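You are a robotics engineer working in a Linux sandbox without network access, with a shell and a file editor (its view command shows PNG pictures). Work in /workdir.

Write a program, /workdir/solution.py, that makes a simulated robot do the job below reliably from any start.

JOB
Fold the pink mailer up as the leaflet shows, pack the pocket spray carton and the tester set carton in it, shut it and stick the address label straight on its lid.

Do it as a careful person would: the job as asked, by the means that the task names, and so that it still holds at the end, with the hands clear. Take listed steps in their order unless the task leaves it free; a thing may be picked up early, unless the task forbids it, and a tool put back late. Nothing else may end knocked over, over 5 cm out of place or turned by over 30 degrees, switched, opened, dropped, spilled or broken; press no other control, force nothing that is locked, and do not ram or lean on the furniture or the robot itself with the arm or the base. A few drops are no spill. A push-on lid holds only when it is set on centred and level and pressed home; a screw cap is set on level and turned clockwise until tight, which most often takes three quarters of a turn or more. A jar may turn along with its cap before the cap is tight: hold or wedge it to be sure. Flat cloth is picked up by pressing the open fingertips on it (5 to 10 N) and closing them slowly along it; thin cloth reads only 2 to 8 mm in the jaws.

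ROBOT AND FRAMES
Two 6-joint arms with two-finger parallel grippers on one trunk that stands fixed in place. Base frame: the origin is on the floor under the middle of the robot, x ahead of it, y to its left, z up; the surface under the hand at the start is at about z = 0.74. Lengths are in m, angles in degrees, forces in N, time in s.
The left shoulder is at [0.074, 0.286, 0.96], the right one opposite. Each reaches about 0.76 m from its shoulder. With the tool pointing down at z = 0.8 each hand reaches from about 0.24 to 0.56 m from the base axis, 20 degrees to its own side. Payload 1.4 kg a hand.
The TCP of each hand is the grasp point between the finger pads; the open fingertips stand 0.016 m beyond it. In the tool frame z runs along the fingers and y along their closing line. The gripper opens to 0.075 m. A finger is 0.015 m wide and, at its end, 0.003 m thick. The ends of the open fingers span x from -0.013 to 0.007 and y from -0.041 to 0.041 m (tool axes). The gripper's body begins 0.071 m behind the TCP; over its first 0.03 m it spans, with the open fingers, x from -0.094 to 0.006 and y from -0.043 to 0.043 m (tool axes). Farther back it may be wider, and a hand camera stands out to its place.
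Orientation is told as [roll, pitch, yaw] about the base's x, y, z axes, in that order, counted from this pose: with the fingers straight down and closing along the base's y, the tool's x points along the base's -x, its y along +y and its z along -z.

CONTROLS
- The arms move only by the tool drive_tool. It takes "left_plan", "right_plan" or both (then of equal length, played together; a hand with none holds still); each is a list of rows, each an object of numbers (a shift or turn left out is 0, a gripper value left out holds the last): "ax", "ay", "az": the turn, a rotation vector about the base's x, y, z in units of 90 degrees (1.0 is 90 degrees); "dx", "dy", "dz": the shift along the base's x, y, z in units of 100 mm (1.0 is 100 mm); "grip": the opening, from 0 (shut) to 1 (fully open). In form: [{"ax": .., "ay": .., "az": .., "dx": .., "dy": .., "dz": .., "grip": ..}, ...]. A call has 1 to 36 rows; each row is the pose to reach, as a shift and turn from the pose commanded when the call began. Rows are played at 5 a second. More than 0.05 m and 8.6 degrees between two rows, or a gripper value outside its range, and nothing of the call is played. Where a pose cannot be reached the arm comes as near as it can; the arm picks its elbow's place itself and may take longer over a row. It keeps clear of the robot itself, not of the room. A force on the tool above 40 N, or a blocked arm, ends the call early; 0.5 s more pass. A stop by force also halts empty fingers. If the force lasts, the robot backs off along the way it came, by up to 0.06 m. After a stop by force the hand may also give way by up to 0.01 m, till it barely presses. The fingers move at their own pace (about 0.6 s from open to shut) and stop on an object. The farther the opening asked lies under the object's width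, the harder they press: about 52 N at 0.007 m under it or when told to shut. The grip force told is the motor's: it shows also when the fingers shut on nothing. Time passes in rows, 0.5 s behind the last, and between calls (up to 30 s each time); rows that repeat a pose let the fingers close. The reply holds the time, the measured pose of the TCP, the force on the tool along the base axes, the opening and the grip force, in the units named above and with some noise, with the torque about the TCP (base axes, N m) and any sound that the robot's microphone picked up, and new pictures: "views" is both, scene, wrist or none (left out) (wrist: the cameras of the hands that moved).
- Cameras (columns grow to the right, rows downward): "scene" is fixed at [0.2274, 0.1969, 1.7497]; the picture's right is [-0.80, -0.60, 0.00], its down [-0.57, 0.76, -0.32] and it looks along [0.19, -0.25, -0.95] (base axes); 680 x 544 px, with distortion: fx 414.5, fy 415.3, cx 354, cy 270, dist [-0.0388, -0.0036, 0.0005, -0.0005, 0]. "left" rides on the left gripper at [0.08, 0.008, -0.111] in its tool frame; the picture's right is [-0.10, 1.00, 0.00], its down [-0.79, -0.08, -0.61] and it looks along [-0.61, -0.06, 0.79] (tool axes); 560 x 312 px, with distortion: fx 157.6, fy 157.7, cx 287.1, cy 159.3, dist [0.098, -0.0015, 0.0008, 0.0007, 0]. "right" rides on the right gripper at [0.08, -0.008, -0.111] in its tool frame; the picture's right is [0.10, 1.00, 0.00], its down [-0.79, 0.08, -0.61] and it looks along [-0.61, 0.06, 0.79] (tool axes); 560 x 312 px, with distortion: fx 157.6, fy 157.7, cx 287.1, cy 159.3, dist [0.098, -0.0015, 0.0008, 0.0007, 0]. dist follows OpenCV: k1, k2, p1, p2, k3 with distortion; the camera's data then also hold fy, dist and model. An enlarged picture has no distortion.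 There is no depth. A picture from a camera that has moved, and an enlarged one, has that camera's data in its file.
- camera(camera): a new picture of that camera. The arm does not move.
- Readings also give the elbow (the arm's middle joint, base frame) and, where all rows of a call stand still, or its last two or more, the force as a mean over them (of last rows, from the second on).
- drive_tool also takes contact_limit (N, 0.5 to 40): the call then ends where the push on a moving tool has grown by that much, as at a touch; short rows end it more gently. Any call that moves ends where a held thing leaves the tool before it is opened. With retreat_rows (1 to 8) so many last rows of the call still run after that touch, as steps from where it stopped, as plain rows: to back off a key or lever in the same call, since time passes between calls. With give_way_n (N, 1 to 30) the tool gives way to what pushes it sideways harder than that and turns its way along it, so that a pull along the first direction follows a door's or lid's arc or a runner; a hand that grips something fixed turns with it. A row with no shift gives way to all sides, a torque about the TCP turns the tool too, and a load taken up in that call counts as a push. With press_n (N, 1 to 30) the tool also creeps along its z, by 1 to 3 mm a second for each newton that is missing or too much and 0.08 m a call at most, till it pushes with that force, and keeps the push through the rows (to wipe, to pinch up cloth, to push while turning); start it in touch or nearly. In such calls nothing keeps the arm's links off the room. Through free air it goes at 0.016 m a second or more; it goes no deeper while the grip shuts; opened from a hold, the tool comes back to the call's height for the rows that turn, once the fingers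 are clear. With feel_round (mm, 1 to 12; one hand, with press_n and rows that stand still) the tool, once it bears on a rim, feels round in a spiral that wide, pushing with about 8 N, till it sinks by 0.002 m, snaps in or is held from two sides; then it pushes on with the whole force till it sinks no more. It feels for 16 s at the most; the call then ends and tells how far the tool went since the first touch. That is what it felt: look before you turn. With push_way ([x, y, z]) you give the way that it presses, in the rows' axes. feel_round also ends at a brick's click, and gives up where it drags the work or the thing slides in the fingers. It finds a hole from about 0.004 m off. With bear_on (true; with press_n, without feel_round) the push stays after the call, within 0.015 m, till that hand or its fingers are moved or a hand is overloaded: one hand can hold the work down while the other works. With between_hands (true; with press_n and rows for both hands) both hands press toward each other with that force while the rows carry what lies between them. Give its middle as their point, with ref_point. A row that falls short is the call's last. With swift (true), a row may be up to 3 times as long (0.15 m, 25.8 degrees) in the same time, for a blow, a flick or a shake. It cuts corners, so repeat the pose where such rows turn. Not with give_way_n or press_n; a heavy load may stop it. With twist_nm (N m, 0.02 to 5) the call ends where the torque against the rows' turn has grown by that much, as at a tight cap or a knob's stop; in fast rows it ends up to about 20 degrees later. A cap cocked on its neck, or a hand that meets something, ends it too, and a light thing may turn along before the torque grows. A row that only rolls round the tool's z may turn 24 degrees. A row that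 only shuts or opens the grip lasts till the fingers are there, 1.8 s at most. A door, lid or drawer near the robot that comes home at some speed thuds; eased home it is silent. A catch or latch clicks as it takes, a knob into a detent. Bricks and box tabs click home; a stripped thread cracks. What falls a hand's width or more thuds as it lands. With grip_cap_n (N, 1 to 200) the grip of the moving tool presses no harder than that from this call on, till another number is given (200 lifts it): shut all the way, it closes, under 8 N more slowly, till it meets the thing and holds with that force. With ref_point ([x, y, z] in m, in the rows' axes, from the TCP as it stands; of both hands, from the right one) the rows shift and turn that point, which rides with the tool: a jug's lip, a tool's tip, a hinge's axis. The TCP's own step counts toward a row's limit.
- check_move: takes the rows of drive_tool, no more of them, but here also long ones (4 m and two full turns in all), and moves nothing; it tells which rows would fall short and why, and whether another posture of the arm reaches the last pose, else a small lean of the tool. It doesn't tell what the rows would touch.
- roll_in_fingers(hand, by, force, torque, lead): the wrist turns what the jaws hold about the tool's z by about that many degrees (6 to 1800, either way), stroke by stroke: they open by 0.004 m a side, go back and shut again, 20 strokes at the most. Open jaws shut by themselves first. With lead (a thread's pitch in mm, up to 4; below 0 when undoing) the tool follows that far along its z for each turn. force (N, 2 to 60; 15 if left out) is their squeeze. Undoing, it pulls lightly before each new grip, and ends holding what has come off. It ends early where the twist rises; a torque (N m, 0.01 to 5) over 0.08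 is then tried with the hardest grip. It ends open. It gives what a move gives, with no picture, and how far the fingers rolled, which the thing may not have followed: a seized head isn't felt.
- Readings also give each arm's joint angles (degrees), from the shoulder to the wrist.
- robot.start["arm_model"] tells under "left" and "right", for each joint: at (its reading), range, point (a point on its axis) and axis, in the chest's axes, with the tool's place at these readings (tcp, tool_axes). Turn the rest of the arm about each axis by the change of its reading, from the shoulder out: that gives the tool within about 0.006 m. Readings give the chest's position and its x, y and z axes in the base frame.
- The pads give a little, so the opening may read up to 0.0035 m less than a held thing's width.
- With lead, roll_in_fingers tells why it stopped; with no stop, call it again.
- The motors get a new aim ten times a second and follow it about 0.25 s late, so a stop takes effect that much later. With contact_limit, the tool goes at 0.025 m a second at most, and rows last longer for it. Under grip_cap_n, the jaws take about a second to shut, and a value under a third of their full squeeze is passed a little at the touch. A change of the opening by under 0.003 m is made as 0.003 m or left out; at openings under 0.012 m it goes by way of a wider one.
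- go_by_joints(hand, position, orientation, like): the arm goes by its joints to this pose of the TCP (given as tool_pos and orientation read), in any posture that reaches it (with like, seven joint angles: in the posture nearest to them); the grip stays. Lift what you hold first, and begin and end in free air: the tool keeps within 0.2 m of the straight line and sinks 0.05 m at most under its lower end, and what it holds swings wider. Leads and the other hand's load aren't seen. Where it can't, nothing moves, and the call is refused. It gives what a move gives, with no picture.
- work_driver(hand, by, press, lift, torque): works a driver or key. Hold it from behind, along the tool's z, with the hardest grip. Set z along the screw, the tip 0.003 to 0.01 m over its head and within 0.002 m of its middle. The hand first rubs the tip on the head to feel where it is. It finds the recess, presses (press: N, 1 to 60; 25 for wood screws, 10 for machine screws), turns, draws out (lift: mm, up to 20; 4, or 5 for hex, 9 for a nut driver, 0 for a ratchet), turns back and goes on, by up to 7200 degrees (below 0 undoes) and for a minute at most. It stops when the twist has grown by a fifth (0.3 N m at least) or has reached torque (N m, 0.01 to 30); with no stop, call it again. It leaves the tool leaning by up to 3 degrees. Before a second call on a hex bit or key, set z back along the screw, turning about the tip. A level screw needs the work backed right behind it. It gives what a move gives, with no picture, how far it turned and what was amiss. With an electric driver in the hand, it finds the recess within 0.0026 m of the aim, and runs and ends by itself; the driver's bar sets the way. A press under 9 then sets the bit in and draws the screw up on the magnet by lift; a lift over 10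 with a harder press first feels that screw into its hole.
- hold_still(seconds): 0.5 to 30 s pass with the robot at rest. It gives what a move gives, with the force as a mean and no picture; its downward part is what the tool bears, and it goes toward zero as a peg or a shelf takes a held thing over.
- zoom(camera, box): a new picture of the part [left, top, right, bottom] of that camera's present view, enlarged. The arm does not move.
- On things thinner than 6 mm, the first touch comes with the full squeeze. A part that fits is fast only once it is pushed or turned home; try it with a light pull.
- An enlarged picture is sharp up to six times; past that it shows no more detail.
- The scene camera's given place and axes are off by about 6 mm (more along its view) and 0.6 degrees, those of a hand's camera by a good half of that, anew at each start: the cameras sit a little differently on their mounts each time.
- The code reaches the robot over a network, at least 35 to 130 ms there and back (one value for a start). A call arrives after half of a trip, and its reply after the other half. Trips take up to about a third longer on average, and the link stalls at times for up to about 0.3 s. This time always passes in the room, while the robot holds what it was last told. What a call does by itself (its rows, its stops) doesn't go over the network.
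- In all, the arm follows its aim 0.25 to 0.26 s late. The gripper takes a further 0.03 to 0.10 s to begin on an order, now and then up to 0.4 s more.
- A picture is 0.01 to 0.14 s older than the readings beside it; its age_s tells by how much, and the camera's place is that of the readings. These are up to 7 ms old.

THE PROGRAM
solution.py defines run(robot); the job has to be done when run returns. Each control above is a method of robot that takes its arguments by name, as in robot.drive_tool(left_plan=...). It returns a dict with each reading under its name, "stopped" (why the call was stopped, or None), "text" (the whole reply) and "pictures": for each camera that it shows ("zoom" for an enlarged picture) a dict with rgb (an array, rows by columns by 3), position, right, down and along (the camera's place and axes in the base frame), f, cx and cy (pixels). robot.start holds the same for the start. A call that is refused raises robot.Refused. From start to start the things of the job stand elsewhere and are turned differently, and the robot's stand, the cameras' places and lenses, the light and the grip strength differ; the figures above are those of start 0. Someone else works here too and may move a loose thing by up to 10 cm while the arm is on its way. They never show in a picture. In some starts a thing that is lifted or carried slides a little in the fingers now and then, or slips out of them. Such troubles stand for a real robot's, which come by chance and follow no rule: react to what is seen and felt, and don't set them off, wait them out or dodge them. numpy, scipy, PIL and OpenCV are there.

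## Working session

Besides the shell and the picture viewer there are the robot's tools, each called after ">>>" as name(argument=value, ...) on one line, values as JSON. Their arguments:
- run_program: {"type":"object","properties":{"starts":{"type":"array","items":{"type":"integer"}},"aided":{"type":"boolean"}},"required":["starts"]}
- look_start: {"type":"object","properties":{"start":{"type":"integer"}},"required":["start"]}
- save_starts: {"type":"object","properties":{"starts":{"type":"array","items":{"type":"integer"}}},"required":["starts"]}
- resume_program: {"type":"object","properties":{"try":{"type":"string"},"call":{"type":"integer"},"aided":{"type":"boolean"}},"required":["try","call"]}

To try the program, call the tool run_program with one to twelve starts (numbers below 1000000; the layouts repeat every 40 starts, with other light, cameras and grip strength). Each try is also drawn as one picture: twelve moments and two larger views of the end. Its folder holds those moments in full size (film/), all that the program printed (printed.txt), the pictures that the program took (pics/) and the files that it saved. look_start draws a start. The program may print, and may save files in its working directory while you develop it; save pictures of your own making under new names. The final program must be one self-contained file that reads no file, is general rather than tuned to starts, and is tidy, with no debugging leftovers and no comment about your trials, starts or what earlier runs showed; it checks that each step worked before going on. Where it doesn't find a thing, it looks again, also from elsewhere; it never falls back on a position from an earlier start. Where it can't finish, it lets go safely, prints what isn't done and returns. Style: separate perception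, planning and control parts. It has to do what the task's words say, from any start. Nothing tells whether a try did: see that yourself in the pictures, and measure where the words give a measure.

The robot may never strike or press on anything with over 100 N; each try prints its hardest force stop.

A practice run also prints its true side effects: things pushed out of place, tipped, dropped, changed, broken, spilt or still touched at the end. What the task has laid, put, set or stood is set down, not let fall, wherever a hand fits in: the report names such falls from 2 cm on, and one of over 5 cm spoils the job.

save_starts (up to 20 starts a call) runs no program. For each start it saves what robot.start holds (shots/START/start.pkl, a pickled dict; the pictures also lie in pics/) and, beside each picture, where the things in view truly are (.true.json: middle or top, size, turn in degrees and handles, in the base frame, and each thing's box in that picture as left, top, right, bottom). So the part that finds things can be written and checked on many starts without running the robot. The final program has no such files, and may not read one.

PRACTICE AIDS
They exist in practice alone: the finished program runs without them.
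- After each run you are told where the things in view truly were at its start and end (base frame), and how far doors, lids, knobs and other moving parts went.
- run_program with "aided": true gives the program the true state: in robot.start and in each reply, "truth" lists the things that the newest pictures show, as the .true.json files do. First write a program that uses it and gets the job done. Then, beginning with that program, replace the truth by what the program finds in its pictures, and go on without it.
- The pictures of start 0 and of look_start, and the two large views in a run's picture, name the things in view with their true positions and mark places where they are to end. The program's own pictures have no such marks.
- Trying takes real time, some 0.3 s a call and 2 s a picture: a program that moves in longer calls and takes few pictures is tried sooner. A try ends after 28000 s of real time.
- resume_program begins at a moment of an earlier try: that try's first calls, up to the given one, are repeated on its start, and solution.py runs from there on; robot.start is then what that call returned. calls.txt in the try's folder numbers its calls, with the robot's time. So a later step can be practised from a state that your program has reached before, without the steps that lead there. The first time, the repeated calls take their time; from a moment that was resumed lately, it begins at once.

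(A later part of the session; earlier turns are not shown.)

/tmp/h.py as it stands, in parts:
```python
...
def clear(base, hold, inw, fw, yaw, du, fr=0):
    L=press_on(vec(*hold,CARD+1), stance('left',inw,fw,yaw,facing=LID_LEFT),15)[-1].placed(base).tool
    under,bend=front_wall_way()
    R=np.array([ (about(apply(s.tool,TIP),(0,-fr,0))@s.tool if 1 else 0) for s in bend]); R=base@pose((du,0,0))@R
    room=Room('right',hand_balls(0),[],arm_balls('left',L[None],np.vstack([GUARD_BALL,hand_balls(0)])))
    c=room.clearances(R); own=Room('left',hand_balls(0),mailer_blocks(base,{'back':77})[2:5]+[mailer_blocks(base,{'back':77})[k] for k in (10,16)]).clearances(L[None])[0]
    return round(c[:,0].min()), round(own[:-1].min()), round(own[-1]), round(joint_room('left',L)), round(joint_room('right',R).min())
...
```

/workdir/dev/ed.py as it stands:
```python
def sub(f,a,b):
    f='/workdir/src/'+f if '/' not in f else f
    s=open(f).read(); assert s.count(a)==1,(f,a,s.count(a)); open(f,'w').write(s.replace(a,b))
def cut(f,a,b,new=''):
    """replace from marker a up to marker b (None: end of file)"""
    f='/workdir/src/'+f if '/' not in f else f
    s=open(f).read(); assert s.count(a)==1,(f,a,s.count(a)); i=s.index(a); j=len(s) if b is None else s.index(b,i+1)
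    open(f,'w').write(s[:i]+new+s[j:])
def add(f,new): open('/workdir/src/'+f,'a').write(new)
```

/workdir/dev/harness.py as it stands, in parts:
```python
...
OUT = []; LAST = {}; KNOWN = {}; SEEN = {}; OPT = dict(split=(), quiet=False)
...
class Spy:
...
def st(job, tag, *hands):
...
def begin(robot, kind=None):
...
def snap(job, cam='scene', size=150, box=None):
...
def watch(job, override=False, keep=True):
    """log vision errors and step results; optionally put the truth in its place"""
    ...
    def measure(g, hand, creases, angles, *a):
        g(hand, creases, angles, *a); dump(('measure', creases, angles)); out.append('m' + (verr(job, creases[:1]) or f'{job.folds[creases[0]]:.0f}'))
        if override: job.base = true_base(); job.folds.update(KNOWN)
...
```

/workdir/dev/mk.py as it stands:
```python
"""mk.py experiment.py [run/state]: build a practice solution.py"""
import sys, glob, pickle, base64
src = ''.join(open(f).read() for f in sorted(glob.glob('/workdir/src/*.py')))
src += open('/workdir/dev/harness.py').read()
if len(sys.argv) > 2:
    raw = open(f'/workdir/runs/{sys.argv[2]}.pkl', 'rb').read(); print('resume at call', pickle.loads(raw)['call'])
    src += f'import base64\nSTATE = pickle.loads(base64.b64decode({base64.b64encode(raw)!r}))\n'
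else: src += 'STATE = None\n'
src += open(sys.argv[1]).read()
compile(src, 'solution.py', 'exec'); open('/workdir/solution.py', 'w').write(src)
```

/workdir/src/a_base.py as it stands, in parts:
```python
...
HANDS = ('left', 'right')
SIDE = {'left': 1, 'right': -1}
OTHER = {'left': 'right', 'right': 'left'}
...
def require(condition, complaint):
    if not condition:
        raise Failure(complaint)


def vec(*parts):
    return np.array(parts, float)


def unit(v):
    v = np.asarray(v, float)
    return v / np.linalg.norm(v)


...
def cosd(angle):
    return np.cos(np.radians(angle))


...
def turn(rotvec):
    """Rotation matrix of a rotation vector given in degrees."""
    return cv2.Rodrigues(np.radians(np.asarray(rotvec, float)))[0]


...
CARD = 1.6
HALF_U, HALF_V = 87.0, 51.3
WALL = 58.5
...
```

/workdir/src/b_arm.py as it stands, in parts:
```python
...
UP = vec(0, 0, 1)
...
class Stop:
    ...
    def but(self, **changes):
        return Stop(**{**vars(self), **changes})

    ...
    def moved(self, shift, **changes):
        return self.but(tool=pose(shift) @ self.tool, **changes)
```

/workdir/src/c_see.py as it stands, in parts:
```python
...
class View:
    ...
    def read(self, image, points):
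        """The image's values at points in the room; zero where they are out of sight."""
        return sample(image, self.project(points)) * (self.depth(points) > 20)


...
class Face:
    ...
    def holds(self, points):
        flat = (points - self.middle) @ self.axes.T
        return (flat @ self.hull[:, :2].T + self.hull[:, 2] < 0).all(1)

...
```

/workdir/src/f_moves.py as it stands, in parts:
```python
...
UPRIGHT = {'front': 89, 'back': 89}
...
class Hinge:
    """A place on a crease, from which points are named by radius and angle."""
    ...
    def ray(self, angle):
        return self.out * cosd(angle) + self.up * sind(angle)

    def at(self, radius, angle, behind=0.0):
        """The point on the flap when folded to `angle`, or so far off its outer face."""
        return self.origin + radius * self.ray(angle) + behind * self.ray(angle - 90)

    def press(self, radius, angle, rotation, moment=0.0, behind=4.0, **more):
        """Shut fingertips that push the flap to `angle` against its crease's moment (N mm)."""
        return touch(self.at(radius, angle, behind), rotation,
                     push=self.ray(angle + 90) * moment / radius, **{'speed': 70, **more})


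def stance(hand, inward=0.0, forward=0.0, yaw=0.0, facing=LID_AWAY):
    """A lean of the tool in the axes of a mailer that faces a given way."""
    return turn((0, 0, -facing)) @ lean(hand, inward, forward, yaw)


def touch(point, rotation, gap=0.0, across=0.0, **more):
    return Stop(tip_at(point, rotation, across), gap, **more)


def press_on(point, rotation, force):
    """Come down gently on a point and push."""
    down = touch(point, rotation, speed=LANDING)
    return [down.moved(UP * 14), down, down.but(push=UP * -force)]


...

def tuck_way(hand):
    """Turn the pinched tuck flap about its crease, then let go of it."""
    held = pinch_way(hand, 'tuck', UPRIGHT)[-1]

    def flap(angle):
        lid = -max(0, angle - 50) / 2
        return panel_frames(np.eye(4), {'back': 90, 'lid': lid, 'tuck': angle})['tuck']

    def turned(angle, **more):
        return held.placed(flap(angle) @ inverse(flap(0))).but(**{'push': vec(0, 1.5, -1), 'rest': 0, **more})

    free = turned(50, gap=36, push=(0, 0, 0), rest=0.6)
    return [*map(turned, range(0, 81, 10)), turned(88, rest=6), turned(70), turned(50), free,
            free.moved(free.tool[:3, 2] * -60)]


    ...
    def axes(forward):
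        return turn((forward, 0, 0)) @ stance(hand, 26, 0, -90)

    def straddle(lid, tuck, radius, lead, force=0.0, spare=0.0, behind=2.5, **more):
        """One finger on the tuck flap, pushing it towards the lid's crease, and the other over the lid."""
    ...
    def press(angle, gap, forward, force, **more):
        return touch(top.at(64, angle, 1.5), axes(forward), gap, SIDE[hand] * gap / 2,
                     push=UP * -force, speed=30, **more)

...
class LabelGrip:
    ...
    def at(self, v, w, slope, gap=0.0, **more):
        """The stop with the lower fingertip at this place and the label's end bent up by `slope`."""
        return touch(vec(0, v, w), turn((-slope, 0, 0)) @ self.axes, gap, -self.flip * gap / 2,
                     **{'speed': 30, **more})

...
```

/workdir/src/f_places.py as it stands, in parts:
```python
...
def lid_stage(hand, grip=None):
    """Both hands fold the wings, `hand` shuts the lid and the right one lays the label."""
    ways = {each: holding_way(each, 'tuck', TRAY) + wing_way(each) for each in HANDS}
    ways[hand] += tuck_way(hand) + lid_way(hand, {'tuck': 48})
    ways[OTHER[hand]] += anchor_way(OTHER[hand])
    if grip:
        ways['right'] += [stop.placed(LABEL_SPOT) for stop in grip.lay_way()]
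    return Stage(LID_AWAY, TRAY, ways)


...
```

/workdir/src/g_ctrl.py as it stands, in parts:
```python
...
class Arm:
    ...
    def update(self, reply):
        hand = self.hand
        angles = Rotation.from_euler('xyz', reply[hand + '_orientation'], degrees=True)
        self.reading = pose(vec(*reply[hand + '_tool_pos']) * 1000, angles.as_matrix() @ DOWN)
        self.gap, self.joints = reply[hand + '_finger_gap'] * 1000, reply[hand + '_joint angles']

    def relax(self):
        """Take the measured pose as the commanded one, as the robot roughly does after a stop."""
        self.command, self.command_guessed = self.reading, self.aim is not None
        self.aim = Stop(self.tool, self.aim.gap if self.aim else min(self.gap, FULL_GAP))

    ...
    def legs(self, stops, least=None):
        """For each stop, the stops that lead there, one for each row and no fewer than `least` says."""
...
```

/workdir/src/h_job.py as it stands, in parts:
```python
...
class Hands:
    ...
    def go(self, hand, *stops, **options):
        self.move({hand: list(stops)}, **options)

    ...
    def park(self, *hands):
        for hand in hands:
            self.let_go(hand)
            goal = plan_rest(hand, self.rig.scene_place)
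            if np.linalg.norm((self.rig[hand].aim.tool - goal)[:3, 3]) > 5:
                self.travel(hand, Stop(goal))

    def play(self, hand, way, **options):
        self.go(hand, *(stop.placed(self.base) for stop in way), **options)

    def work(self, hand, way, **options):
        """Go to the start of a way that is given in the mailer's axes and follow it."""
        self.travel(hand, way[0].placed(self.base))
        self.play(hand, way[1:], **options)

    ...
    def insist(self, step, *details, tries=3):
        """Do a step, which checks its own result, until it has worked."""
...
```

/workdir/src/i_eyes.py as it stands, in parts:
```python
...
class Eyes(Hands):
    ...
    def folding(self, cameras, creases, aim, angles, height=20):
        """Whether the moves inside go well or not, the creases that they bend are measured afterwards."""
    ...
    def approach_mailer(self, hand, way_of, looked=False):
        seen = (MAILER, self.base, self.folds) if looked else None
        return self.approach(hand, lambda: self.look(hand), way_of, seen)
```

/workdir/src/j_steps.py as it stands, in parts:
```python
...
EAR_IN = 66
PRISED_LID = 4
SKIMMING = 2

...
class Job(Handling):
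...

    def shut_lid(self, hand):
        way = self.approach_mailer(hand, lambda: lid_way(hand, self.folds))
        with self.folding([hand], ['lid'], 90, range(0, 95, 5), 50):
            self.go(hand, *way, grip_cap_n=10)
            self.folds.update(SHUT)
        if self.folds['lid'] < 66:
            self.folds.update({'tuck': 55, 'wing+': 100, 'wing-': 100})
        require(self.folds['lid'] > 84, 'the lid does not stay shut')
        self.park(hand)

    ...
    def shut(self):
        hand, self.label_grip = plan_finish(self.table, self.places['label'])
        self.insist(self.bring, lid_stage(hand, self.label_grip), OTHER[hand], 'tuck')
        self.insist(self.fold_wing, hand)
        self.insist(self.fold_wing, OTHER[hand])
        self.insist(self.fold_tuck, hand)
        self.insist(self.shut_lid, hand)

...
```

>>> resume_program(try="160_start25", call=552, aided=true)

```text
start 25: the program ran to its end; ended at 1200 s after 5 calls; force stops 0; side effects: order box lid is still touched; order box flap is still touched; picture: runs/165_start25/film.png
truly, at the start (base frame, m): pink mailer middle [0.483, -0.034, 0.741], turned 9.0 degrees; pocket spray carton middle [0.401, 0.292, 0.749], turned 49.0 degrees; pink mailer inside top [0.482, -0.03, 0.742], turned 9.0 degrees; tester set carton middle [0.622, 0.24, 0.748], turned 25.0 degrees; address label middle [0.377, -0.313, 0.815], turned -82.0 degrees; pink mailer left inner wall middle [0.305, -0.062, 0.741], turned to -0.0 degrees (shut 90.0, open 0.0); pink mailer left wall top middle [0.336, -0.057, 0.741], turned to -0.0 degrees (shut 90.0, open 0.0); pink mailer left outer wall middle [0.368, -0.052, 0.741], turned to -0.0 degrees (shut 90.0, open 0.0); pink mailer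 left front ear middle [0.39, -0.128, 0.741], turned to -0.0 degrees (shut 90.0, open 0.0); pink mailer left lid wing middle [0.361, 0.109, 0.741], turned to 0.0 degrees (shut 90.0, open 0.0); pink mailer tuck flap middle [0.447, 0.199, 0.741], turned to -0.0 degrees (shut 90.0, open 0.0); pink mailer left back ear middle [0.366, 0.028, 0.741], turned to 0.0 degrees (shut 90.0, open 0.0); pink mailer lid middle [0.458, 0.124, 0.741], turned to -0.0 degrees (shut 90.0, open 0.0); pink mailer front wall middle [0.495, -0.113, 0.741], turned to 0.0 degrees (shut 90.0, open 0.0); pink mailer back wall middle [0.471, 0.046, 0.741], turned to -0.0 degrees (shut 90.0, open 0.0); label feeder middle [0.419, -0.307, 0.777], turned -82.0 degrees
truly, at the end (base frame, m): pink mailer middle [0.408, -0.001, 0.741], turned -91.0 degrees; tester set carton middle [0.42, 0.0, 0.769], turned -90.0 degrees; address label middle [0.377, -0.313, 0.815], turned -82.0 degrees; pink mailer tuck flap middle [0.371, -0.001, 0.844], turned to 103.1 degrees (shut 90.0, open 0.0); pink mailer lid middle [0.421, -0.001, 0.833], turned to 46.6 degrees (shut 90.0, open 0.0); pink mailer left lid wing middle [0.407, 0.072, 0.818], turned to 102.1 degrees (shut 90.0, open 0.0); pink mailer left wall top middle [0.409, 0.083, 0.8], turned to 84.9 degrees (shut 90.0, open 0.0); pink mailer front wall middle [0.356, -0.001, 0.77], turned to 89.6 degrees (shut 90.0, open 0.0); pink mailer right lid wing middle [0.405, -0.075, 0.818], turned to 98.2 degrees (shut 90.0, open 0.0); pink mailer left inner wall middle [0.409, 0.08, 0.772], turned to 94.3 degrees (shut 90.0, open 0.0); pink mailer back wall middle [0.458, -0.002, 0.771], turned to 91.2 degrees (shut 90.0, open 0.0); pink mailer right wall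 top middle [0.407, -0.086, 0.8], turned to 93.4 degrees (shut 90.0, open 0.0); pink mailer left outer wall middle [0.409, 0.086, 0.771], turned to 89.5 degrees (shut 90.0, open 0.0); pink mailer right inner wall middle [0.407, -0.082, 0.771], turned to 85.9 degrees (shut 90.0, open 0.0); pink mailer right outer wall middle [0.407, -0.088, 0.771], turned to 89.5 degrees (shut 90.0, open 0.0); label feeder middle [0.419, -0.307, 0.777], turned -82.0 degrees
truly, parts that move: pink mailer left inner wall turns from 90 (shut) to 0 (open) degrees: -0 at the start, -0 to 94.3 on the way, 94.3 at the end; pink mailer left wall top turns from 90 (shut) to 0 (open) degrees: -0 at the start, -0 to 85 on the way, 84.9 at the end; pink mailer left outer wall turns from 90 (shut) to 0 (open) degrees: -0 at the start, -0 to 89.6 on the way, 89.5 at the end; pink mailer left front ear turns from 90 (shut) to 0 (open) degrees: -0 at the start, -0 to -0 on the way, -0 at the end; pink mailer left lid wing turns from 90 (shut) to 0 (open) degrees: 0 at the start, 0 to 102.3 on the way, 102.1 at the end; pink mailer tuck flap turns from 90 (shut) to 0 (open) degrees: -0 at the start, -0 to 114.9 on the way, 103.1 at the end; pink mailer left back ear turns from 90 (shut) to 0 (open) degrees: 0 at the start, 0 to 0 on the way, 0 at the end; pink mailer lid turns from 90 (shut) to 0 (open) degrees: -0 at the start, -1.4 to 46.6 on the way, 46.6 at the end
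after stop: l[-4 -16 108] lag[0 0 0] F[0 0 0] g36 box[3 2 0]y-0 B=91 L=47 T=103
0.9
```

View /workdir/runs/165_start25/snaps.png

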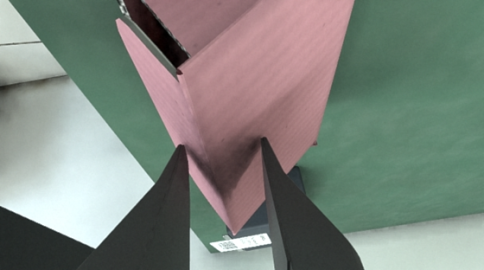

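```bash
cd /workdir && sed -n '/^def rim_way/,/^def /p;/^def wing_way/,/^def /p;/^def click_way/,/^def /p;/^def press_on/,/^def /p' src/f_moves.py; sed -n '/^def lean/,/^def /p;/^def hand_balls/,/^def /p' src/b_arm.py src/e_plan.py; grep -n "wing\|tuck\|WING_U\|'lid'" src/a_base.py
```

```text
def press_on(point, rotation, force):
    """Come down gently on a point and push."""
    down = touch(point, rotation, speed=LANDING)
    return [down.moved(UP * 14), down, down.but(push=UP * -force)]


def steepening(base):
def rim_way(hand, v, force):
    """Press on the top of the double wall on this hand's side."""
    return press_on(vec(-SIDE[hand] * (HALF_U - 5), v, WALL + CARD), stance(hand, 12, 22, 50), force)


def click_way(hand):
def click_way(hand):
    """Drive the double wall's tab home."""
    way = rim_way(hand, -3, 17)
    return way + [way[1], way[0].moved(UP * 20, speed=100)]


def wing_way(hand):
def wing_way(hand):
    hinge = Hinge('wing' + MARK[hand], LID_V + 60)

    def tip(angle, moment=70, radius=38, behind=5, **more):
        rotation = stance(hand, 60, 35 * np.clip(angle / 130, 0, 1))
        return hinge.press(radius, angle, rotation, moment, behind, **more)

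    return [tip(0, 0, 75, 32), tip(0, 0, 38, 32), tip(0, 0), *map(tip, range(15, 151, 15)),
            tip(162, rest=8), *(tip(angle, 0) for angle in (140, 115, 90, 65)), tip(45, 0, 70)]


def anchor_way(hand):
def lean(hand, inward=0.0, forward=0.0, yaw=0.0):
    """Tool axes with the fingers tilted from straight down towards the middle and ahead."""
    s = SIDE[hand]
    return turn((-s * inward, 0, 0)) @ turn((0, -forward, 0)) @ turn((0, 0, s * yaw)) @ DOWN


def within_reach(hand, tool, room=8):
def hand_balls(gap):
    """Balls (x, y, z, radius) in tool axes that fill the hand and its camera."""
    finger = [(1, 12, 5.5), (-3, 0, 8), (-4, -15, 11), (-22, -16, 10), (-8, -36, 14),
              (-36, -36, 14), (-9, -55, 16), (-42, -55, 16), (-78, -55, 15)]
    wide = max(43, gap / 2 + 28) - 15
    return np.array(
        [(x, s * (gap / 2 + radius * (0.4 - z / 110)), z, radius)
         for x, z, radius in finger for s in (1, -1)]
        + [(x, y, -73, 16) for x in (-80, -56, -32, -8) for y in (-wide, 0, wide)]
        + [(-44, 0, -105, 31), (-44, 0, -132, 31), (*WRIST, 46),
           (25, 0, -100, 12), (55, 0, -112, 12), (85, 0, -118, 24)])


def arm_balls(hand, tools, on_hand):
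124:EAR_U, WING_U = 84.2, 77.2
148:        'lid': Panel('back', (0, LID_V), (1, 0), both_sides([(78, LID_V), (78, TUCK_V)])),
149:        'tuck': Panel('lid', (0, TUCK_V), (1, 0), both_sides(
152:    wing = [(WING_U, 112.5), (86, 114), (92, 116.5), (102, 123.3), (113, 134.7), (122, 146.7),
153:            (127.3, 155.5), (127.3, 187), (WING_U, 204.5)]
167:        add('wing', 'lid', wing)
```

```bash
cd /workdir && sed -n '/^def lid_way/,/^# ====/p' runs/144_start10/solution.py; for r in runs/1[2-4]*/; do grep -H "shut_lid" $r/log.txt 2>/dev/null | head -1 | sed -E 's/runs\/([0-9]+_start[0-9]+)\/+log.txt:/\1 /; s/\(stopped in/(/; s/\(left hand\)[^)]*//; s/l<[^>]*>//g' | cut -c1-70; done | grep -v FAIL | awk '{print $1,$2,$3,$4,$5,$6,$7}' | column -c 200
```

```text
def lid_way(hand, folds):
    """Squeeze the tuck flap towards the lid, turn both until it is behind the front wall, and press the lid shut."""
    station, first, slack = -SIDE[hand] * 3, folds.get('lid', 0), folds['tuck']
    top = Hinge('lid', station)

    def axes(forward):
        return turn((forward, 0, 0)) @ stance(hand, 26, 0, -90)

    def straddle(lid, tuck, radius, forward, push=(0, 0), spare=0.0, behind=2.5, **more):
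        lid = max(lid, first + lid * 0.7)
        point = Hinge('tuck', station, {**UPRIGHT, 'lid': lid}).at(radius, tuck, behind)
        gap = min(((point - top.origin) @ top.ray(lid + 90) - 1) / cosd(lid - forward) + spare, 68)
        return touch(point, axes(forward), gap, -SIDE[hand] * gap / 2, push=(0, *push), **{'speed': 20, **more})

    def press(angle, gap, forward, force, **more):
        return touch(top.at(64, angle, 1.5), axes(forward), gap, SIDE[hand] * gap / 2,
                     push=UP * -force, speed=30, **more)

    home = [press(78, 68, 12, 3), press(90, 70, 15, 5), press(90, 70, 15, 10, rest=8),
            press(90, 70, 15, 0), press(90, 70, 15, 0).moved(UP * 70, speed=100)]
    if first > 66:
        return [press(first, 66, 20, 0).moved(UP * 30), *home]
    start = straddle(0, slack, 42, 6, spare=60, behind=22)
    return [start.moved(UP * 15), start, straddle(0, slack, 42, 6, spare=60, behind=5, speed=40),
            straddle(10, slack + 6, 42, 4, (-0.3, -0.5), 30), straddle(14, slack + 18, 42, 0, (0.2, -1.7), 24),
            straddle(15, 78, 42, -3, (0.9, -3.2), 16), straddle(16, 93, 41, -6, (1.2, -3.8), 9),
            straddle(18, 108, 39, -8, (1.2, -4), 3, rest=0.4), straddle(20, 124, 38, -8, (0, -3), rest=0.6),
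            *(straddle(lid, 124, 38, lid - 28, (0, -2.2), speed=30) for lid in (28, 37, 46, 55, 63)),
            press(68, 44, 20, 2), press(72, 60, 12, 2), *home]


# ============================================================== planning: the cartonsbash: column: command not found
```

```bash
cd /workdir && cat > /tmp/e.py <<'E'
exec(open('/workdir/dev/ed.py').read())
s=open('/workdir/src/f_moves.py').read()
a=s.index("    def press(angle, gap, forward, force, **more):"); b=s.index("# ============================================================== planning: the cartons")
s=s[:a]+'''    def press(angle, gap, forward, force, **more):
        return touch(top.at(70, angle, 1.5), axes(forward), gap, SIDE[hand] * gap / 2,
                     push=UP * -force, **{'speed': 30, **more})

    home = [press(84, 52, 0, 5), press(90, 56, 0, 10, rest=8), press(90, 56, 0, 0),
            press(90, 56, 0, 0, speed=100).moved(UP * 70)]
    if first > TUCKED_IN:
        return [press(first, 52, 0, 0).moved(UP * 40), press(first, 52, 0, 1), press(76, 52, 0, 4), *home]
    start = straddle(0, slack, 44, -6, spare=60, behind=22)
    return [start.moved(UP * 15), start, straddle(0, slack, 44, -6, spare=60, behind=5, speed=40),
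            straddle(10, slack + 6, 44, 6, 0.3, 30), straddle(14, slack + 18, 44, 14, 1.5, 24),
            straddle(15, max(78, slack + 24), 44, 18, 3.1, 16), straddle(16, 95, 44, 22, 3.7, 9),
            straddle(18, 108, 43, 26, 3.8, 3, rest=0.4), straddle(20, 116, 41, 26, 2.8, rest=0.4),
            *(straddle(lid, 116, radius, 24, 2.2 - lid / 40, speed=18)
              for lid, radius in ((29, 39), (38, 36), (46, 32), (54, 28), (62, 25))),
            press(71, 30, 20, 3), press(76, 38, 5, 4), *home]


'''+s[b:]
s=s.replace("def lid_way(hand, folds):\n    \"\"\"Squeeze the tuck flap towards the lid, turn both until it is behind the front wall, and press the lid shut.\"\"\"",
 "def lid_way(hand, folds):\n    \"\"\"Squeeze the tuck flap towards the lid, turn both until it is behind the front wall, and press the lid shut.\n\n    The two form a wedge that creeps out of the jaws, so these keep closing while they turn.\"\"\"")
open('/workdir/src/f_moves.py','w').write(s)
E
python /tmp/e.py; grep -n "^EAR_BEND" src/f_moves.py; sed -i 's/^EAR_BEND\(.*\)$/EAR_BEND\1\nTUCKED_IN = 58/' src/f_moves.py; sed -i "s/if self.folds\['lid'\] < 66:/if self.folds['lid'] < TUCKED_IN:/" src/j_steps.py
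cat > dev/x2.py <<'E'
def run(robot):
    job = begin(robot); watch(job); OPT['stop'] = True
    hand = 'left'; a = job.rig[hand]
    way = job.approach_mailer(hand, lambda: lid_way(hand, job.folds))
    print(np.cumsum([len(l) for l in a.legs(way)]), [round(s.gap) for s in way])
    for i, j in ((0, 8), (8, 11), (11, 13), (13, 15), (15, 19)):
        job.rig.heard = ''
        job.go(hand, *way[i:j], grip_cap_n=10)
        st(job, f'{j - 1} {re.findall("left_grip_force: (.*)", job.rig.heard)} {re.findall("stopped in (row ..)", job.rig.heard)}', hand)
E
python dev/mk.py dev/x2.py 160_start25/s21
```

```text
10:EAR_BEND = {'front': 138, 'back': 144}
resume at call 543
```

>>> resume_program(try="160_start25", call=543, aided=true)

```text
start 25: the program ran to its end; ended at 1218 s after 26 calls; force stops 0; side effects: none; picture: runs/166_start25/film.png
truly, at the start (base frame, m): pink mailer middle [0.483, -0.034, 0.741], turned 9.0 degrees; pocket spray carton middle [0.401, 0.292, 0.749], turned 49.0 degrees; pink mailer inside top [0.482, -0.03, 0.742], turned 9.0 degrees; tester set carton middle [0.622, 0.24, 0.748], turned 25.0 degrees; address label middle [0.377, -0.313, 0.815], turned -82.0 degrees; pink mailer left inner wall middle [0.305, -0.062, 0.741], turned to -0.0 degrees (shut 90.0, open 0.0); pink mailer left wall top middle [0.336, -0.057, 0.741], turned to -0.0 degrees (shut 90.0, open 0.0); pink mailer left outer wall middle [0.368, -0.052, 0.741], turned to -0.0 degrees (shut 90.0, open 0.0); pink mailer left front ear middle [0.39, -0.128, 0.741], turned to -0.0 degrees (shut 90.0, open 0.0); pink mailer left lid wing middle [0.361, 0.109, 0.741], turned to 0.0 degrees (shut 90.0, open 0.0); pink mailer tuck flap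 middle [0.447, 0.199, 0.741], turned to -0.0 degrees (shut 90.0, open 0.0); pink mailer left back ear middle [0.366, 0.028, 0.741], turned to 0.0 degrees (shut 90.0, open 0.0); pink mailer lid middle [0.458, 0.124, 0.741], turned to -0.0 degrees (shut 90.0, open 0.0); pink mailer front wall middle [0.495, -0.113, 0.741], turned to 0.0 degrees (shut 90.0, open 0.0); pink mailer back wall middle [0.471, 0.046, 0.741], turned to -0.0 degrees (shut 90.0, open 0.0); label feeder middle [0.419, -0.307, 0.777], turned -82.0 degrees
truly, at the end (base frame, m): address label middle [0.377, -0.313, 0.815], turned -82.0 degrees; pink mailer lid middle [0.406, 0.001, 0.798], turned to 91.5 degrees (shut 90.0, open 0.0); pink mailer front wall middle [0.354, 0.002, 0.77], turned to 89.3 degrees (shut 90.0, open 0.0); pink mailer tuck flap middle [0.357, 0.002, 0.769], turned to 88.1 degrees (shut 90.0, open 0.0); pink mailer left wall top middle [0.407, 0.086, 0.8], turned to 84.9 degrees (shut 90.0, open 0.0); pink mailer left lid wing middle [0.407, 0.074, 0.777], turned to 102.0 degrees (shut 90.0, open 0.0); pink mailer right wall top middle [0.405, -0.083, 0.8], turned to 93.3 degrees (shut 90.0, open 0.0); pink mailer left inner wall middle [0.407, 0.082, 0.772], turned to 94.3 degrees (shut 90.0, open 0.0); pink mailer left outer wall middle [0.407, 0.089, 0.771], turned to 89.5 degrees (shut 90.0, open 0.0); pink mailer right lid wing middle [0.405, -0.073, 0.776], turned to 98.2 degrees (shut 90.0, open 0.0); pink mailer back wall middle [0.456, 0.001, 0.771], turned to 91.0 degrees (shut 90.0, open 0.0); pink mailer right inner wall middle [0.405, -0.08, 0.771], turned to 86.0 degrees (shut 90.0, open 0.0); pink mailer right outer wall middle [0.405, -0.086, 0.771],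 turned to 89.5 degrees (shut 90.0, open 0.0); label feeder middle [0.419, -0.307, 0.777], turned -82.0 degrees
truly, parts that move: pink mailer left inner wall turns from 90 (shut) to 0 (open) degrees: -0 at the start, -0 to 94.3 on the way, 94.3 at the end; pink mailer left wall top turns from 90 (shut) to 0 (open) degrees: -0 at the start, -0 to 85 on the way, 84.9 at the end; pink mailer left outer wall turns from 90 (shut) to 0 (open) degrees: -0 at the start, -0 to 89.6 on the way, 89.5 at the end; pink mailer left front ear turns from 90 (shut) to 0 (open) degrees: -0 at the start, -0 to 89.4 on the way, 89.4 at the end; pink mailer left lid wing turns from 90 (shut) to 0 (open) degrees: 0 at the start, 0 to 102.3 on the way, 102 at the end; pink mailer tuck flap turns from 90 (shut) to 0 (open) degrees: -0 at the start, -0 to 114.9 on the way, 88.1 at the end; pink mailer left back ear turns from 90 (shut) to 0 (open) degrees: 0 at the start, 0 to 0 on the way, 0 at the end; pink mailer lid turns from 90 (shut) to 0 (open) degrees: -0 at the start, -1.4 to 91.5 on the way, 91.5 at the end
[  4   7  15  20  23  27  32  36  40  44  47  50  53  56  59  62 104 108 112] [68, 68, 66, 65, 60, 55, 48, 41, 38, 36, 32, 28, 25, 30, 38, 52, 56, 56, 56]
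7 ['6.6'] []: l[-5 9 123] lag[2 1 1] F[0 0 -4] g41 box[2 2 0]y1 B=91 L=21 T=115
10 ['1.7', '3.7'] ['row 11']: l[-3 -19 101] lag[0 3 5] F[-1 -1 -1] g32 box[2 4 0]y1 L=53 T=112
12 ['3.3'] []: l[-6 -32 85] lag[3 4 5] F[0 0 -2] g25 box[0 3 0]y-0 L=68
14 ['0.6'] []: l[-9 -40 68] lag[6 7 9] F[0 0 -1] g39 box[0 3 0]y-0 L=83 T=96
18 ['0.1', '0.0'] []: l[-7 -48 126] lag[4 2 6] F[0 0 2] g56 box[0 3 0]y-0 L=92 T=88
```

```bash
cd /workdir && cat > /tmp/e.py <<'E'
exec(open('/workdir/dev/ed.py').read())
s=open('/workdir/src/f_moves.py').read()
a=s.index("def lid_way(hand, folds):"); b=s.index("# ============================================================== planning: the cartons")
s=s[:a]+'''class LidWays:
    """The ways of a hand whose fingers stand astride the crease between the lid and its tuck flap."""

    def __init__(self, hand, folds):
        self.hand, self.ajar, self.slack = hand, folds.get('lid', 0), folds['tuck']
        self.station = -SIDE[hand] * 3
        self.lid = Hinge('lid', self.station)

    def axes(self, forward):
        return turn((forward, 0, 0)) @ stance(self.hand, 26, 0, -90)

    def straddle(self, lid, tuck, radius, lead, force=0.0, spare=0.0, behind=2.5, **more):
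        """One finger on the tuck flap, pushing it towards the lid's crease, and the other over the lid."""
        lid = max(lid, self.ajar + lid * 0.7)
        point = Hinge('tuck', self.station, {**UPRIGHT, 'lid': lid}).at(radius, tuck, behind)
        forward, inwards = min(lid - lead, 36), unit(self.lid.origin - point)
        gap = min(((point - self.lid.origin) @ self.lid.ray(lid + 90) - 1) / cosd(lid - forward) + spare, 68)
        push = inwards * force + np.cross(inwards, (1, 0, 0)) * np.clip((lid - self.ajar) / 11, -1.2, 2.4)
        return touch(point, self.axes(forward), gap, -SIDE[self.hand] * gap / 2, push=push, **{'speed': 20, **more})

    def press(self, lid, gap, forward, force, **more):
        return touch(self.lid.at(70, lid, 1.5), self.axes(forward), gap, SIDE[self.hand] * gap / 2,
                     push=UP * -force, **{'speed': 30, **more})

    def begin(self):
        """Bend the tuck flap as far as the wings let it, or come down on the lid if the flap is in already."""
        if self.ajar > TUCKED_IN:
            return [self.press(self.ajar, 52, 0, 0).moved(UP * 40), self.press(self.ajar, 52, 0, 1)]
        at, slack = self.straddle, self.slack
        start = at(0, slack, 44, -6, spare=60, behind=22)
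        return [start.moved(UP * 15), start, at(0, slack, 44, -6, spare=60, behind=5, speed=40),
                at(10, slack + 6, 44, 6, 0.3, 30), at(14, slack + 18, 44, 14, 1.5, 24),
                at(15, max(78, slack + 24), 44, 18, 3.1, 16), at(16, 95, 44, 22, 3.7, 10),
                at(18, 108, 43, 26, 3.8, 5, rest=0.4)]

    def finish(self):
        """Turn flap and lid until the flap is behind the front wall, and press the lid shut.

        The two form a wedge that creeps out of the jaws, so these keep closing while they turn."""
        swing = [self.straddle(20, 116, 41, 26, 2.8, speed=12),
                 *(self.straddle(lid, 116, radius, 24, 2.2 - lid / 40, speed=18)
                   for lid, radius in ((29, 39), (38, 36), (46, 32), (54, 28), (62, 25))),
                 self.press(71, 30, 20, 3), self.press(76, 38, 5, 4)]
        shut = self.press(90, 56, 0, 0)
        return swing * (self.ajar <= TUCKED_IN) + [self.press(84, 52, 0, 5), shut.but(push=UP * -10, rest=8), shut,
                                                   shut.moved(UP * 70, speed=100)]

    def reopen(self):
        """Get under the tuck flap and bend the lid back so far that it springs upright."""
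        def tip(angle, radius=122, moment=0, **more):
            return touch(self.lid.at(radius, angle), self.axes(50),
                         push=self.lid.ray(angle - 90) * moment / radius, **{'speed': 70, **more})

        under = min(self.ajar + 27, 82)
        return [tip(under, 165).moved(UP * 50), tip(under, 165), tip(under),
                *(tip(angle, moment=120) for angle in np.linspace(under - 12, -20, 7)), tip(-28, moment=120, rest=4),
                *map(tip, (-10, 10, 30, 50)), tip(55, 170)]


'''+s[b:]
open('/workdir/src/f_moves.py','w').write(s)
sub('f_moves.py', '''def tuck_way(hand):''', '''def side_anchor_way(hand):
    """The same from so far aside that the lid can swing past."""
    above, *down = press_on(vec(-SIDE[hand] * (HALF_U - 7), -20, WALL + CARD), stance(hand, 45, 10), 9)
    return [above.moved((-SIDE[hand] * 25, 0, 15)), above, *down]


def tuck_way(hand):''')
sub('f_places.py', """    ways[hand] += tuck_way(hand) + lid_way(hand, {'tuck': 48})
""", """    lid = LidWays(hand, {'tuck': 48})
    ways[hand] += tuck_way(hand) + lid.begin() + lid.finish()
""")
sub('j_steps.py', """    def shut_lid(self, hand):
        way = self.approach_mailer(hand, lambda: lid_way(hand, self.folds))
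        with self.folding([hand], ['lid'], 90, range(0, 95, 5), 50):
            self.go(hand, *way, grip_cap_n=10)
""", """    def reopen_lid(self, hand):
        other = OTHER[hand]
        way = self.approach_mailer(hand, lambda: LidWays(hand, self.folds).reopen())
        with self.folding([hand], ['lid'], 5, range(-30, 61, 5), 130):
            self.work(other, side_anchor_way(other))
            self.holds[other] = 'rim', vec(SIDE[hand] * 20, 0, 25)
            self.go(hand, *way)
            self.park(other)
        self.measure([hand], ['tuck'], range(0, 95, 5), 170)
        require(self.folds['lid'] < AJAR, 'the lid does not open again')

    def shut_lid(self, hand):
        if AJAR < self.folds.get('lid', 0) < TUCKED_IN:
            self.reopen_lid(hand)
        way = self.approach_mailer(hand, lambda: LidWays(hand, self.folds).begin())
        with self.folding([hand], ['lid'], 90, range(0, 95, 5), 50):
            self.go(hand, *way, grip_cap_n=10)
            self.play(hand, LidWays(hand, self.folds).finish())
""")
sub('j_steps.py', "PRISED_LID = 4\n", "AJAR = 25\nPRISED_LID = 4\n")
sub('j_steps.py', "self.insist(self.shut_lid, hand)", "self.insist(self.shut_lid, hand, tries=5)")
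E
python /tmp/e.py
cat > dev/x2.py <<'E'
def run(robot):
    job = begin(robot); watch(job); OPT['stop'] = True
    for h in HANDS: job.rig[h].relax()
    job.folds.update({'lid': 55, 'tuck': 55, 'wing+': 100, 'wing-': 100}); hand, other = 'left', 'right'
    way = job.approach_mailer(hand, lambda: LidWays(hand, job.folds).reopen())
    job.work(other, side_anchor_way(other)); st(job, 'anchor', other); snap(job)
    job.holds[other] = 'rim', vec(SIDE[hand] * 20, 0, 25)
    for i, j in ((0, 2), (2, 5), (5, 10), (10, 15)):
        job.go(hand, *way[i:j]); st(job, f'{j - 1}', hand); snap(job, hand, box=(150, 40, 430, 230))
    job.park(other); job.folds['lid'] = 5
    job.measure([hand], ['lid'], range(-30, 61, 5), 130); job.measure([hand], ['tuck'], range(0, 95, 5), 170); print(OUT); OUT.clear()
    job.insist(job.shut_lid, hand); print(open('log.txt').read())
E
python dev/mk.py dev/x2.py 160_start25/s21
```

```text
resume at call 543
```

>>> resume_program(try="160_start25", call=604, aided=true)

```text
start 25: the program crashed; ended at 1444 s after 74 calls; force stops 0; side effects: order box flap is still touched; picture: runs/167_start25/film.png
truly, at the start (base frame, m): pink mailer middle [0.483, -0.034, 0.741], turned 9.0 degrees; pocket spray carton middle [0.401, 0.292, 0.749], turned 49.0 degrees; pink mailer inside top [0.482, -0.03, 0.742], turned 9.0 degrees; tester set carton middle [0.622, 0.24, 0.748], turned 25.0 degrees; address label middle [0.377, -0.313, 0.815], turned -82.0 degrees; pink mailer left inner wall middle [0.305, -0.062, 0.741], turned to -0.0 degrees (shut 90.0, open 0.0); pink mailer left wall top middle [0.336, -0.057, 0.741], turned to -0.0 degrees (shut 90.0, open 0.0); pink mailer left outer wall middle [0.368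, -0.052, 0.741], turned to -0.0 degrees (shut 90.0, open 0.0); pink mailer left front ear middle [0.39, -0.128, 0.741], turned to -0.0 degrees (shut 90.0, open 0.0); pink mailer left lid wing middle [0.361, 0.109, 0.741], turned to 0.0 degrees (shut 90.0, open 0.0); pink mailer tuck flap middle [0.447, 0.199, 0.741], turned to -0.0 degrees (shut 90.0, open 0.0); pink mailer left back ear middle [0.366, 0.028, 0.741], turned to 0.0 degrees (shut 90.0, open 0.0); pink mailer lid middle [0.458, 0.124, 0.741], turned to -0.0 degrees (shut 90.0, open 0.0); pink mailer front wall middle [0.495, -0.113, 0.741], turned to 0.0 degrees (shut 90.0, open 0.0); pink mailer back wall middle [0.471, 0.046, 0.741], turned to -0.0 degrees (shut 90.0, open 0.0); label feeder middle [0.419, -0.307, 0.777], turned -82.0 degrees
truly, at the end (base frame, m): pink mailer middle [0.501, -0.008, 0.776], turned -93.0 degrees; pocket spray carton middle [0.526, -0.009, 0.767], turned -93.0 degrees; pink mailer inside top [0.505, -0.008, 0.774], turned -93.0 degrees; tester set carton middle [0.54, -0.008, 0.777], turned -93.0 degrees; address label middle [0.377, -0.313, 0.815], turned -82.0 degrees; pink mailer tuck flap middle [0.528, -0.009, 0.872], turned to 90.2 degrees (shut 90.0, open 0.0); pink mailer front wall middle [0.484, -0.007, 0.832], turned to 90.6 degrees (shut 90.0, open 0.0); pink mailer lid middle [0.566, -0.011, 0.831], turned to 59.1 degrees (shut 90.0, open 0.0); pink mailer left lid wing middle [0.549, 0.063, 0.826], turned to 101.8 degrees (shut 90.0, open 0.0); pink mailer left wall top middle [0.545, 0.075, 0.819], turned to 84.9 degrees (shut 90.0, open 0.0); pink mailer left inner wall middle [0.526, 0.072, 0.798], turned to 94.3 degrees (shut 90.0, open 0.0);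 pink mailer right lid wing middle [0.542, -0.084, 0.826], turned to 98.0 degrees (shut 90.0, open 0.0); pink mailer left outer wall middle [0.525, 0.078, 0.797], turned to 89.5 degrees (shut 90.0, open 0.0); pink mailer right wall top middle [0.537, -0.094, 0.818], turned to 95.3 degrees (shut 90.0, open 0.0); pink mailer right inner wall middle [0.517, -0.09, 0.797], turned to 83.9 degrees (shut 90.0, open 0.0); pink mailer back wall middle [0.559, -0.01, 0.762], turned to 89.4 degrees (shut 90.0, open 0.0)
truly, parts that move: pink mailer left inner wall turns from 90 (shut) to 0 (open) degrees: -0 at the start, -0 to 94.3 on the way, 94.3 at the end; pink mailer left wall top turns from 90 (shut) to 0 (open) degrees: -0 at the start, -0 to 85 on the way, 84.9 at the end; pink mailer left outer wall turns from 90 (shut) to 0 (open) degrees: -0 at the start, -0 to 89.6 on the way, 89.5 at the end; pink mailer left front ear turns from 90 (shut) to 0 (open) degrees: -0 at the start, -0 to 89.5 on the way, 89.4 at the end; pink mailer left lid wing turns from 90 (shut) to 0 (open) degrees: 0 at the start, 0 to 102.1 on the way, 101.8 at the end; pink mailer tuck flap turns from 90 (shut) to 0 (open) degrees: -0 at the start, -0 to 103.2 on the way, 90.2 at the end; pink mailer left back ear turns from 90 (shut) to 0 (open) degrees: 0 at the start, 0 to 89.4 on the way, 89.4 at the end; pink mailer lid turns from 90 (shut) to 0 (open) degrees: -0 at the start, -34.4 to 87.2 on the way, 59.1 at the end
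anchor: r[80 -17 61] lag[0 -3 -1] F[0 0 -9] g0 box[2 0 0]y-1 B=91 L=54 t+=95
1: l[-2 -69 79] lag[-1 1 -1] F[0 1 -1] g0 box[2 0 0]y-1 i+=84
4: l[-3 -23 155] lag[0 -1 -1] F[0 1 1] g0 box[2 0 0]y-1 B=89 L=23 T=46
9: l[-4 109 164] lag[1 3 2] F[1 3 -1] g0 box[2 0 0]y-1 L=-34 T=42
14: l[-2 -85 157] lag[-1 0 2] F[-1 -1 1] g0 box[2 0 0]y-1 L=-5 T=50
['l<-2,-0,1>', 'm<-3,2,0 L-5/-5>', 'm<-3,2,0 T55/50>']
Traceback (most recent call last):
  File "solution.py", line 2895, in run
    job.insist(job.shut_lid, hand); print(open('log.txt').read())
    ~~~~~~~~~~^^^^^^^^^^^^^^^^^^^^
  File "solution.py", line 2804, in <lambda>
    def wrap_method(name, f): g = getattr(job, name); setattr(job, name, lambda *a, **k: f(g, *a, **k))
                                                                                         ~^^^^^^^^^^^^
  File "solution.py", line 2845, in insist
    return g(logged, *a, **k)
  File "solution.py", line 2030, in insist
    return step(*details)
  File "solution.py", line 2838, in logged
    try: r = step(*a)
             ~~~~^^^^
  File "solution.py", line 2605, in shut_lid
    self.play(hand, LidWays(hand, self.folds).finish())
                    ~~~~~~~~~~~~~~~~~~~~~~~~~~~~~~~~^^
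  File "solution.py", line 1294, in finish
    return swing * (self.ajar <= TUCKED_IN) + [self.press(84, 52, 0, 5), shut.but(push=UP * -10, rest=8), shut,
           ~~~~~~^~~~~~~~~~~~~~~~~~~~~~~~~~
TypeError: can't multiply sequence by non-int of type 'numpy.bool'
```

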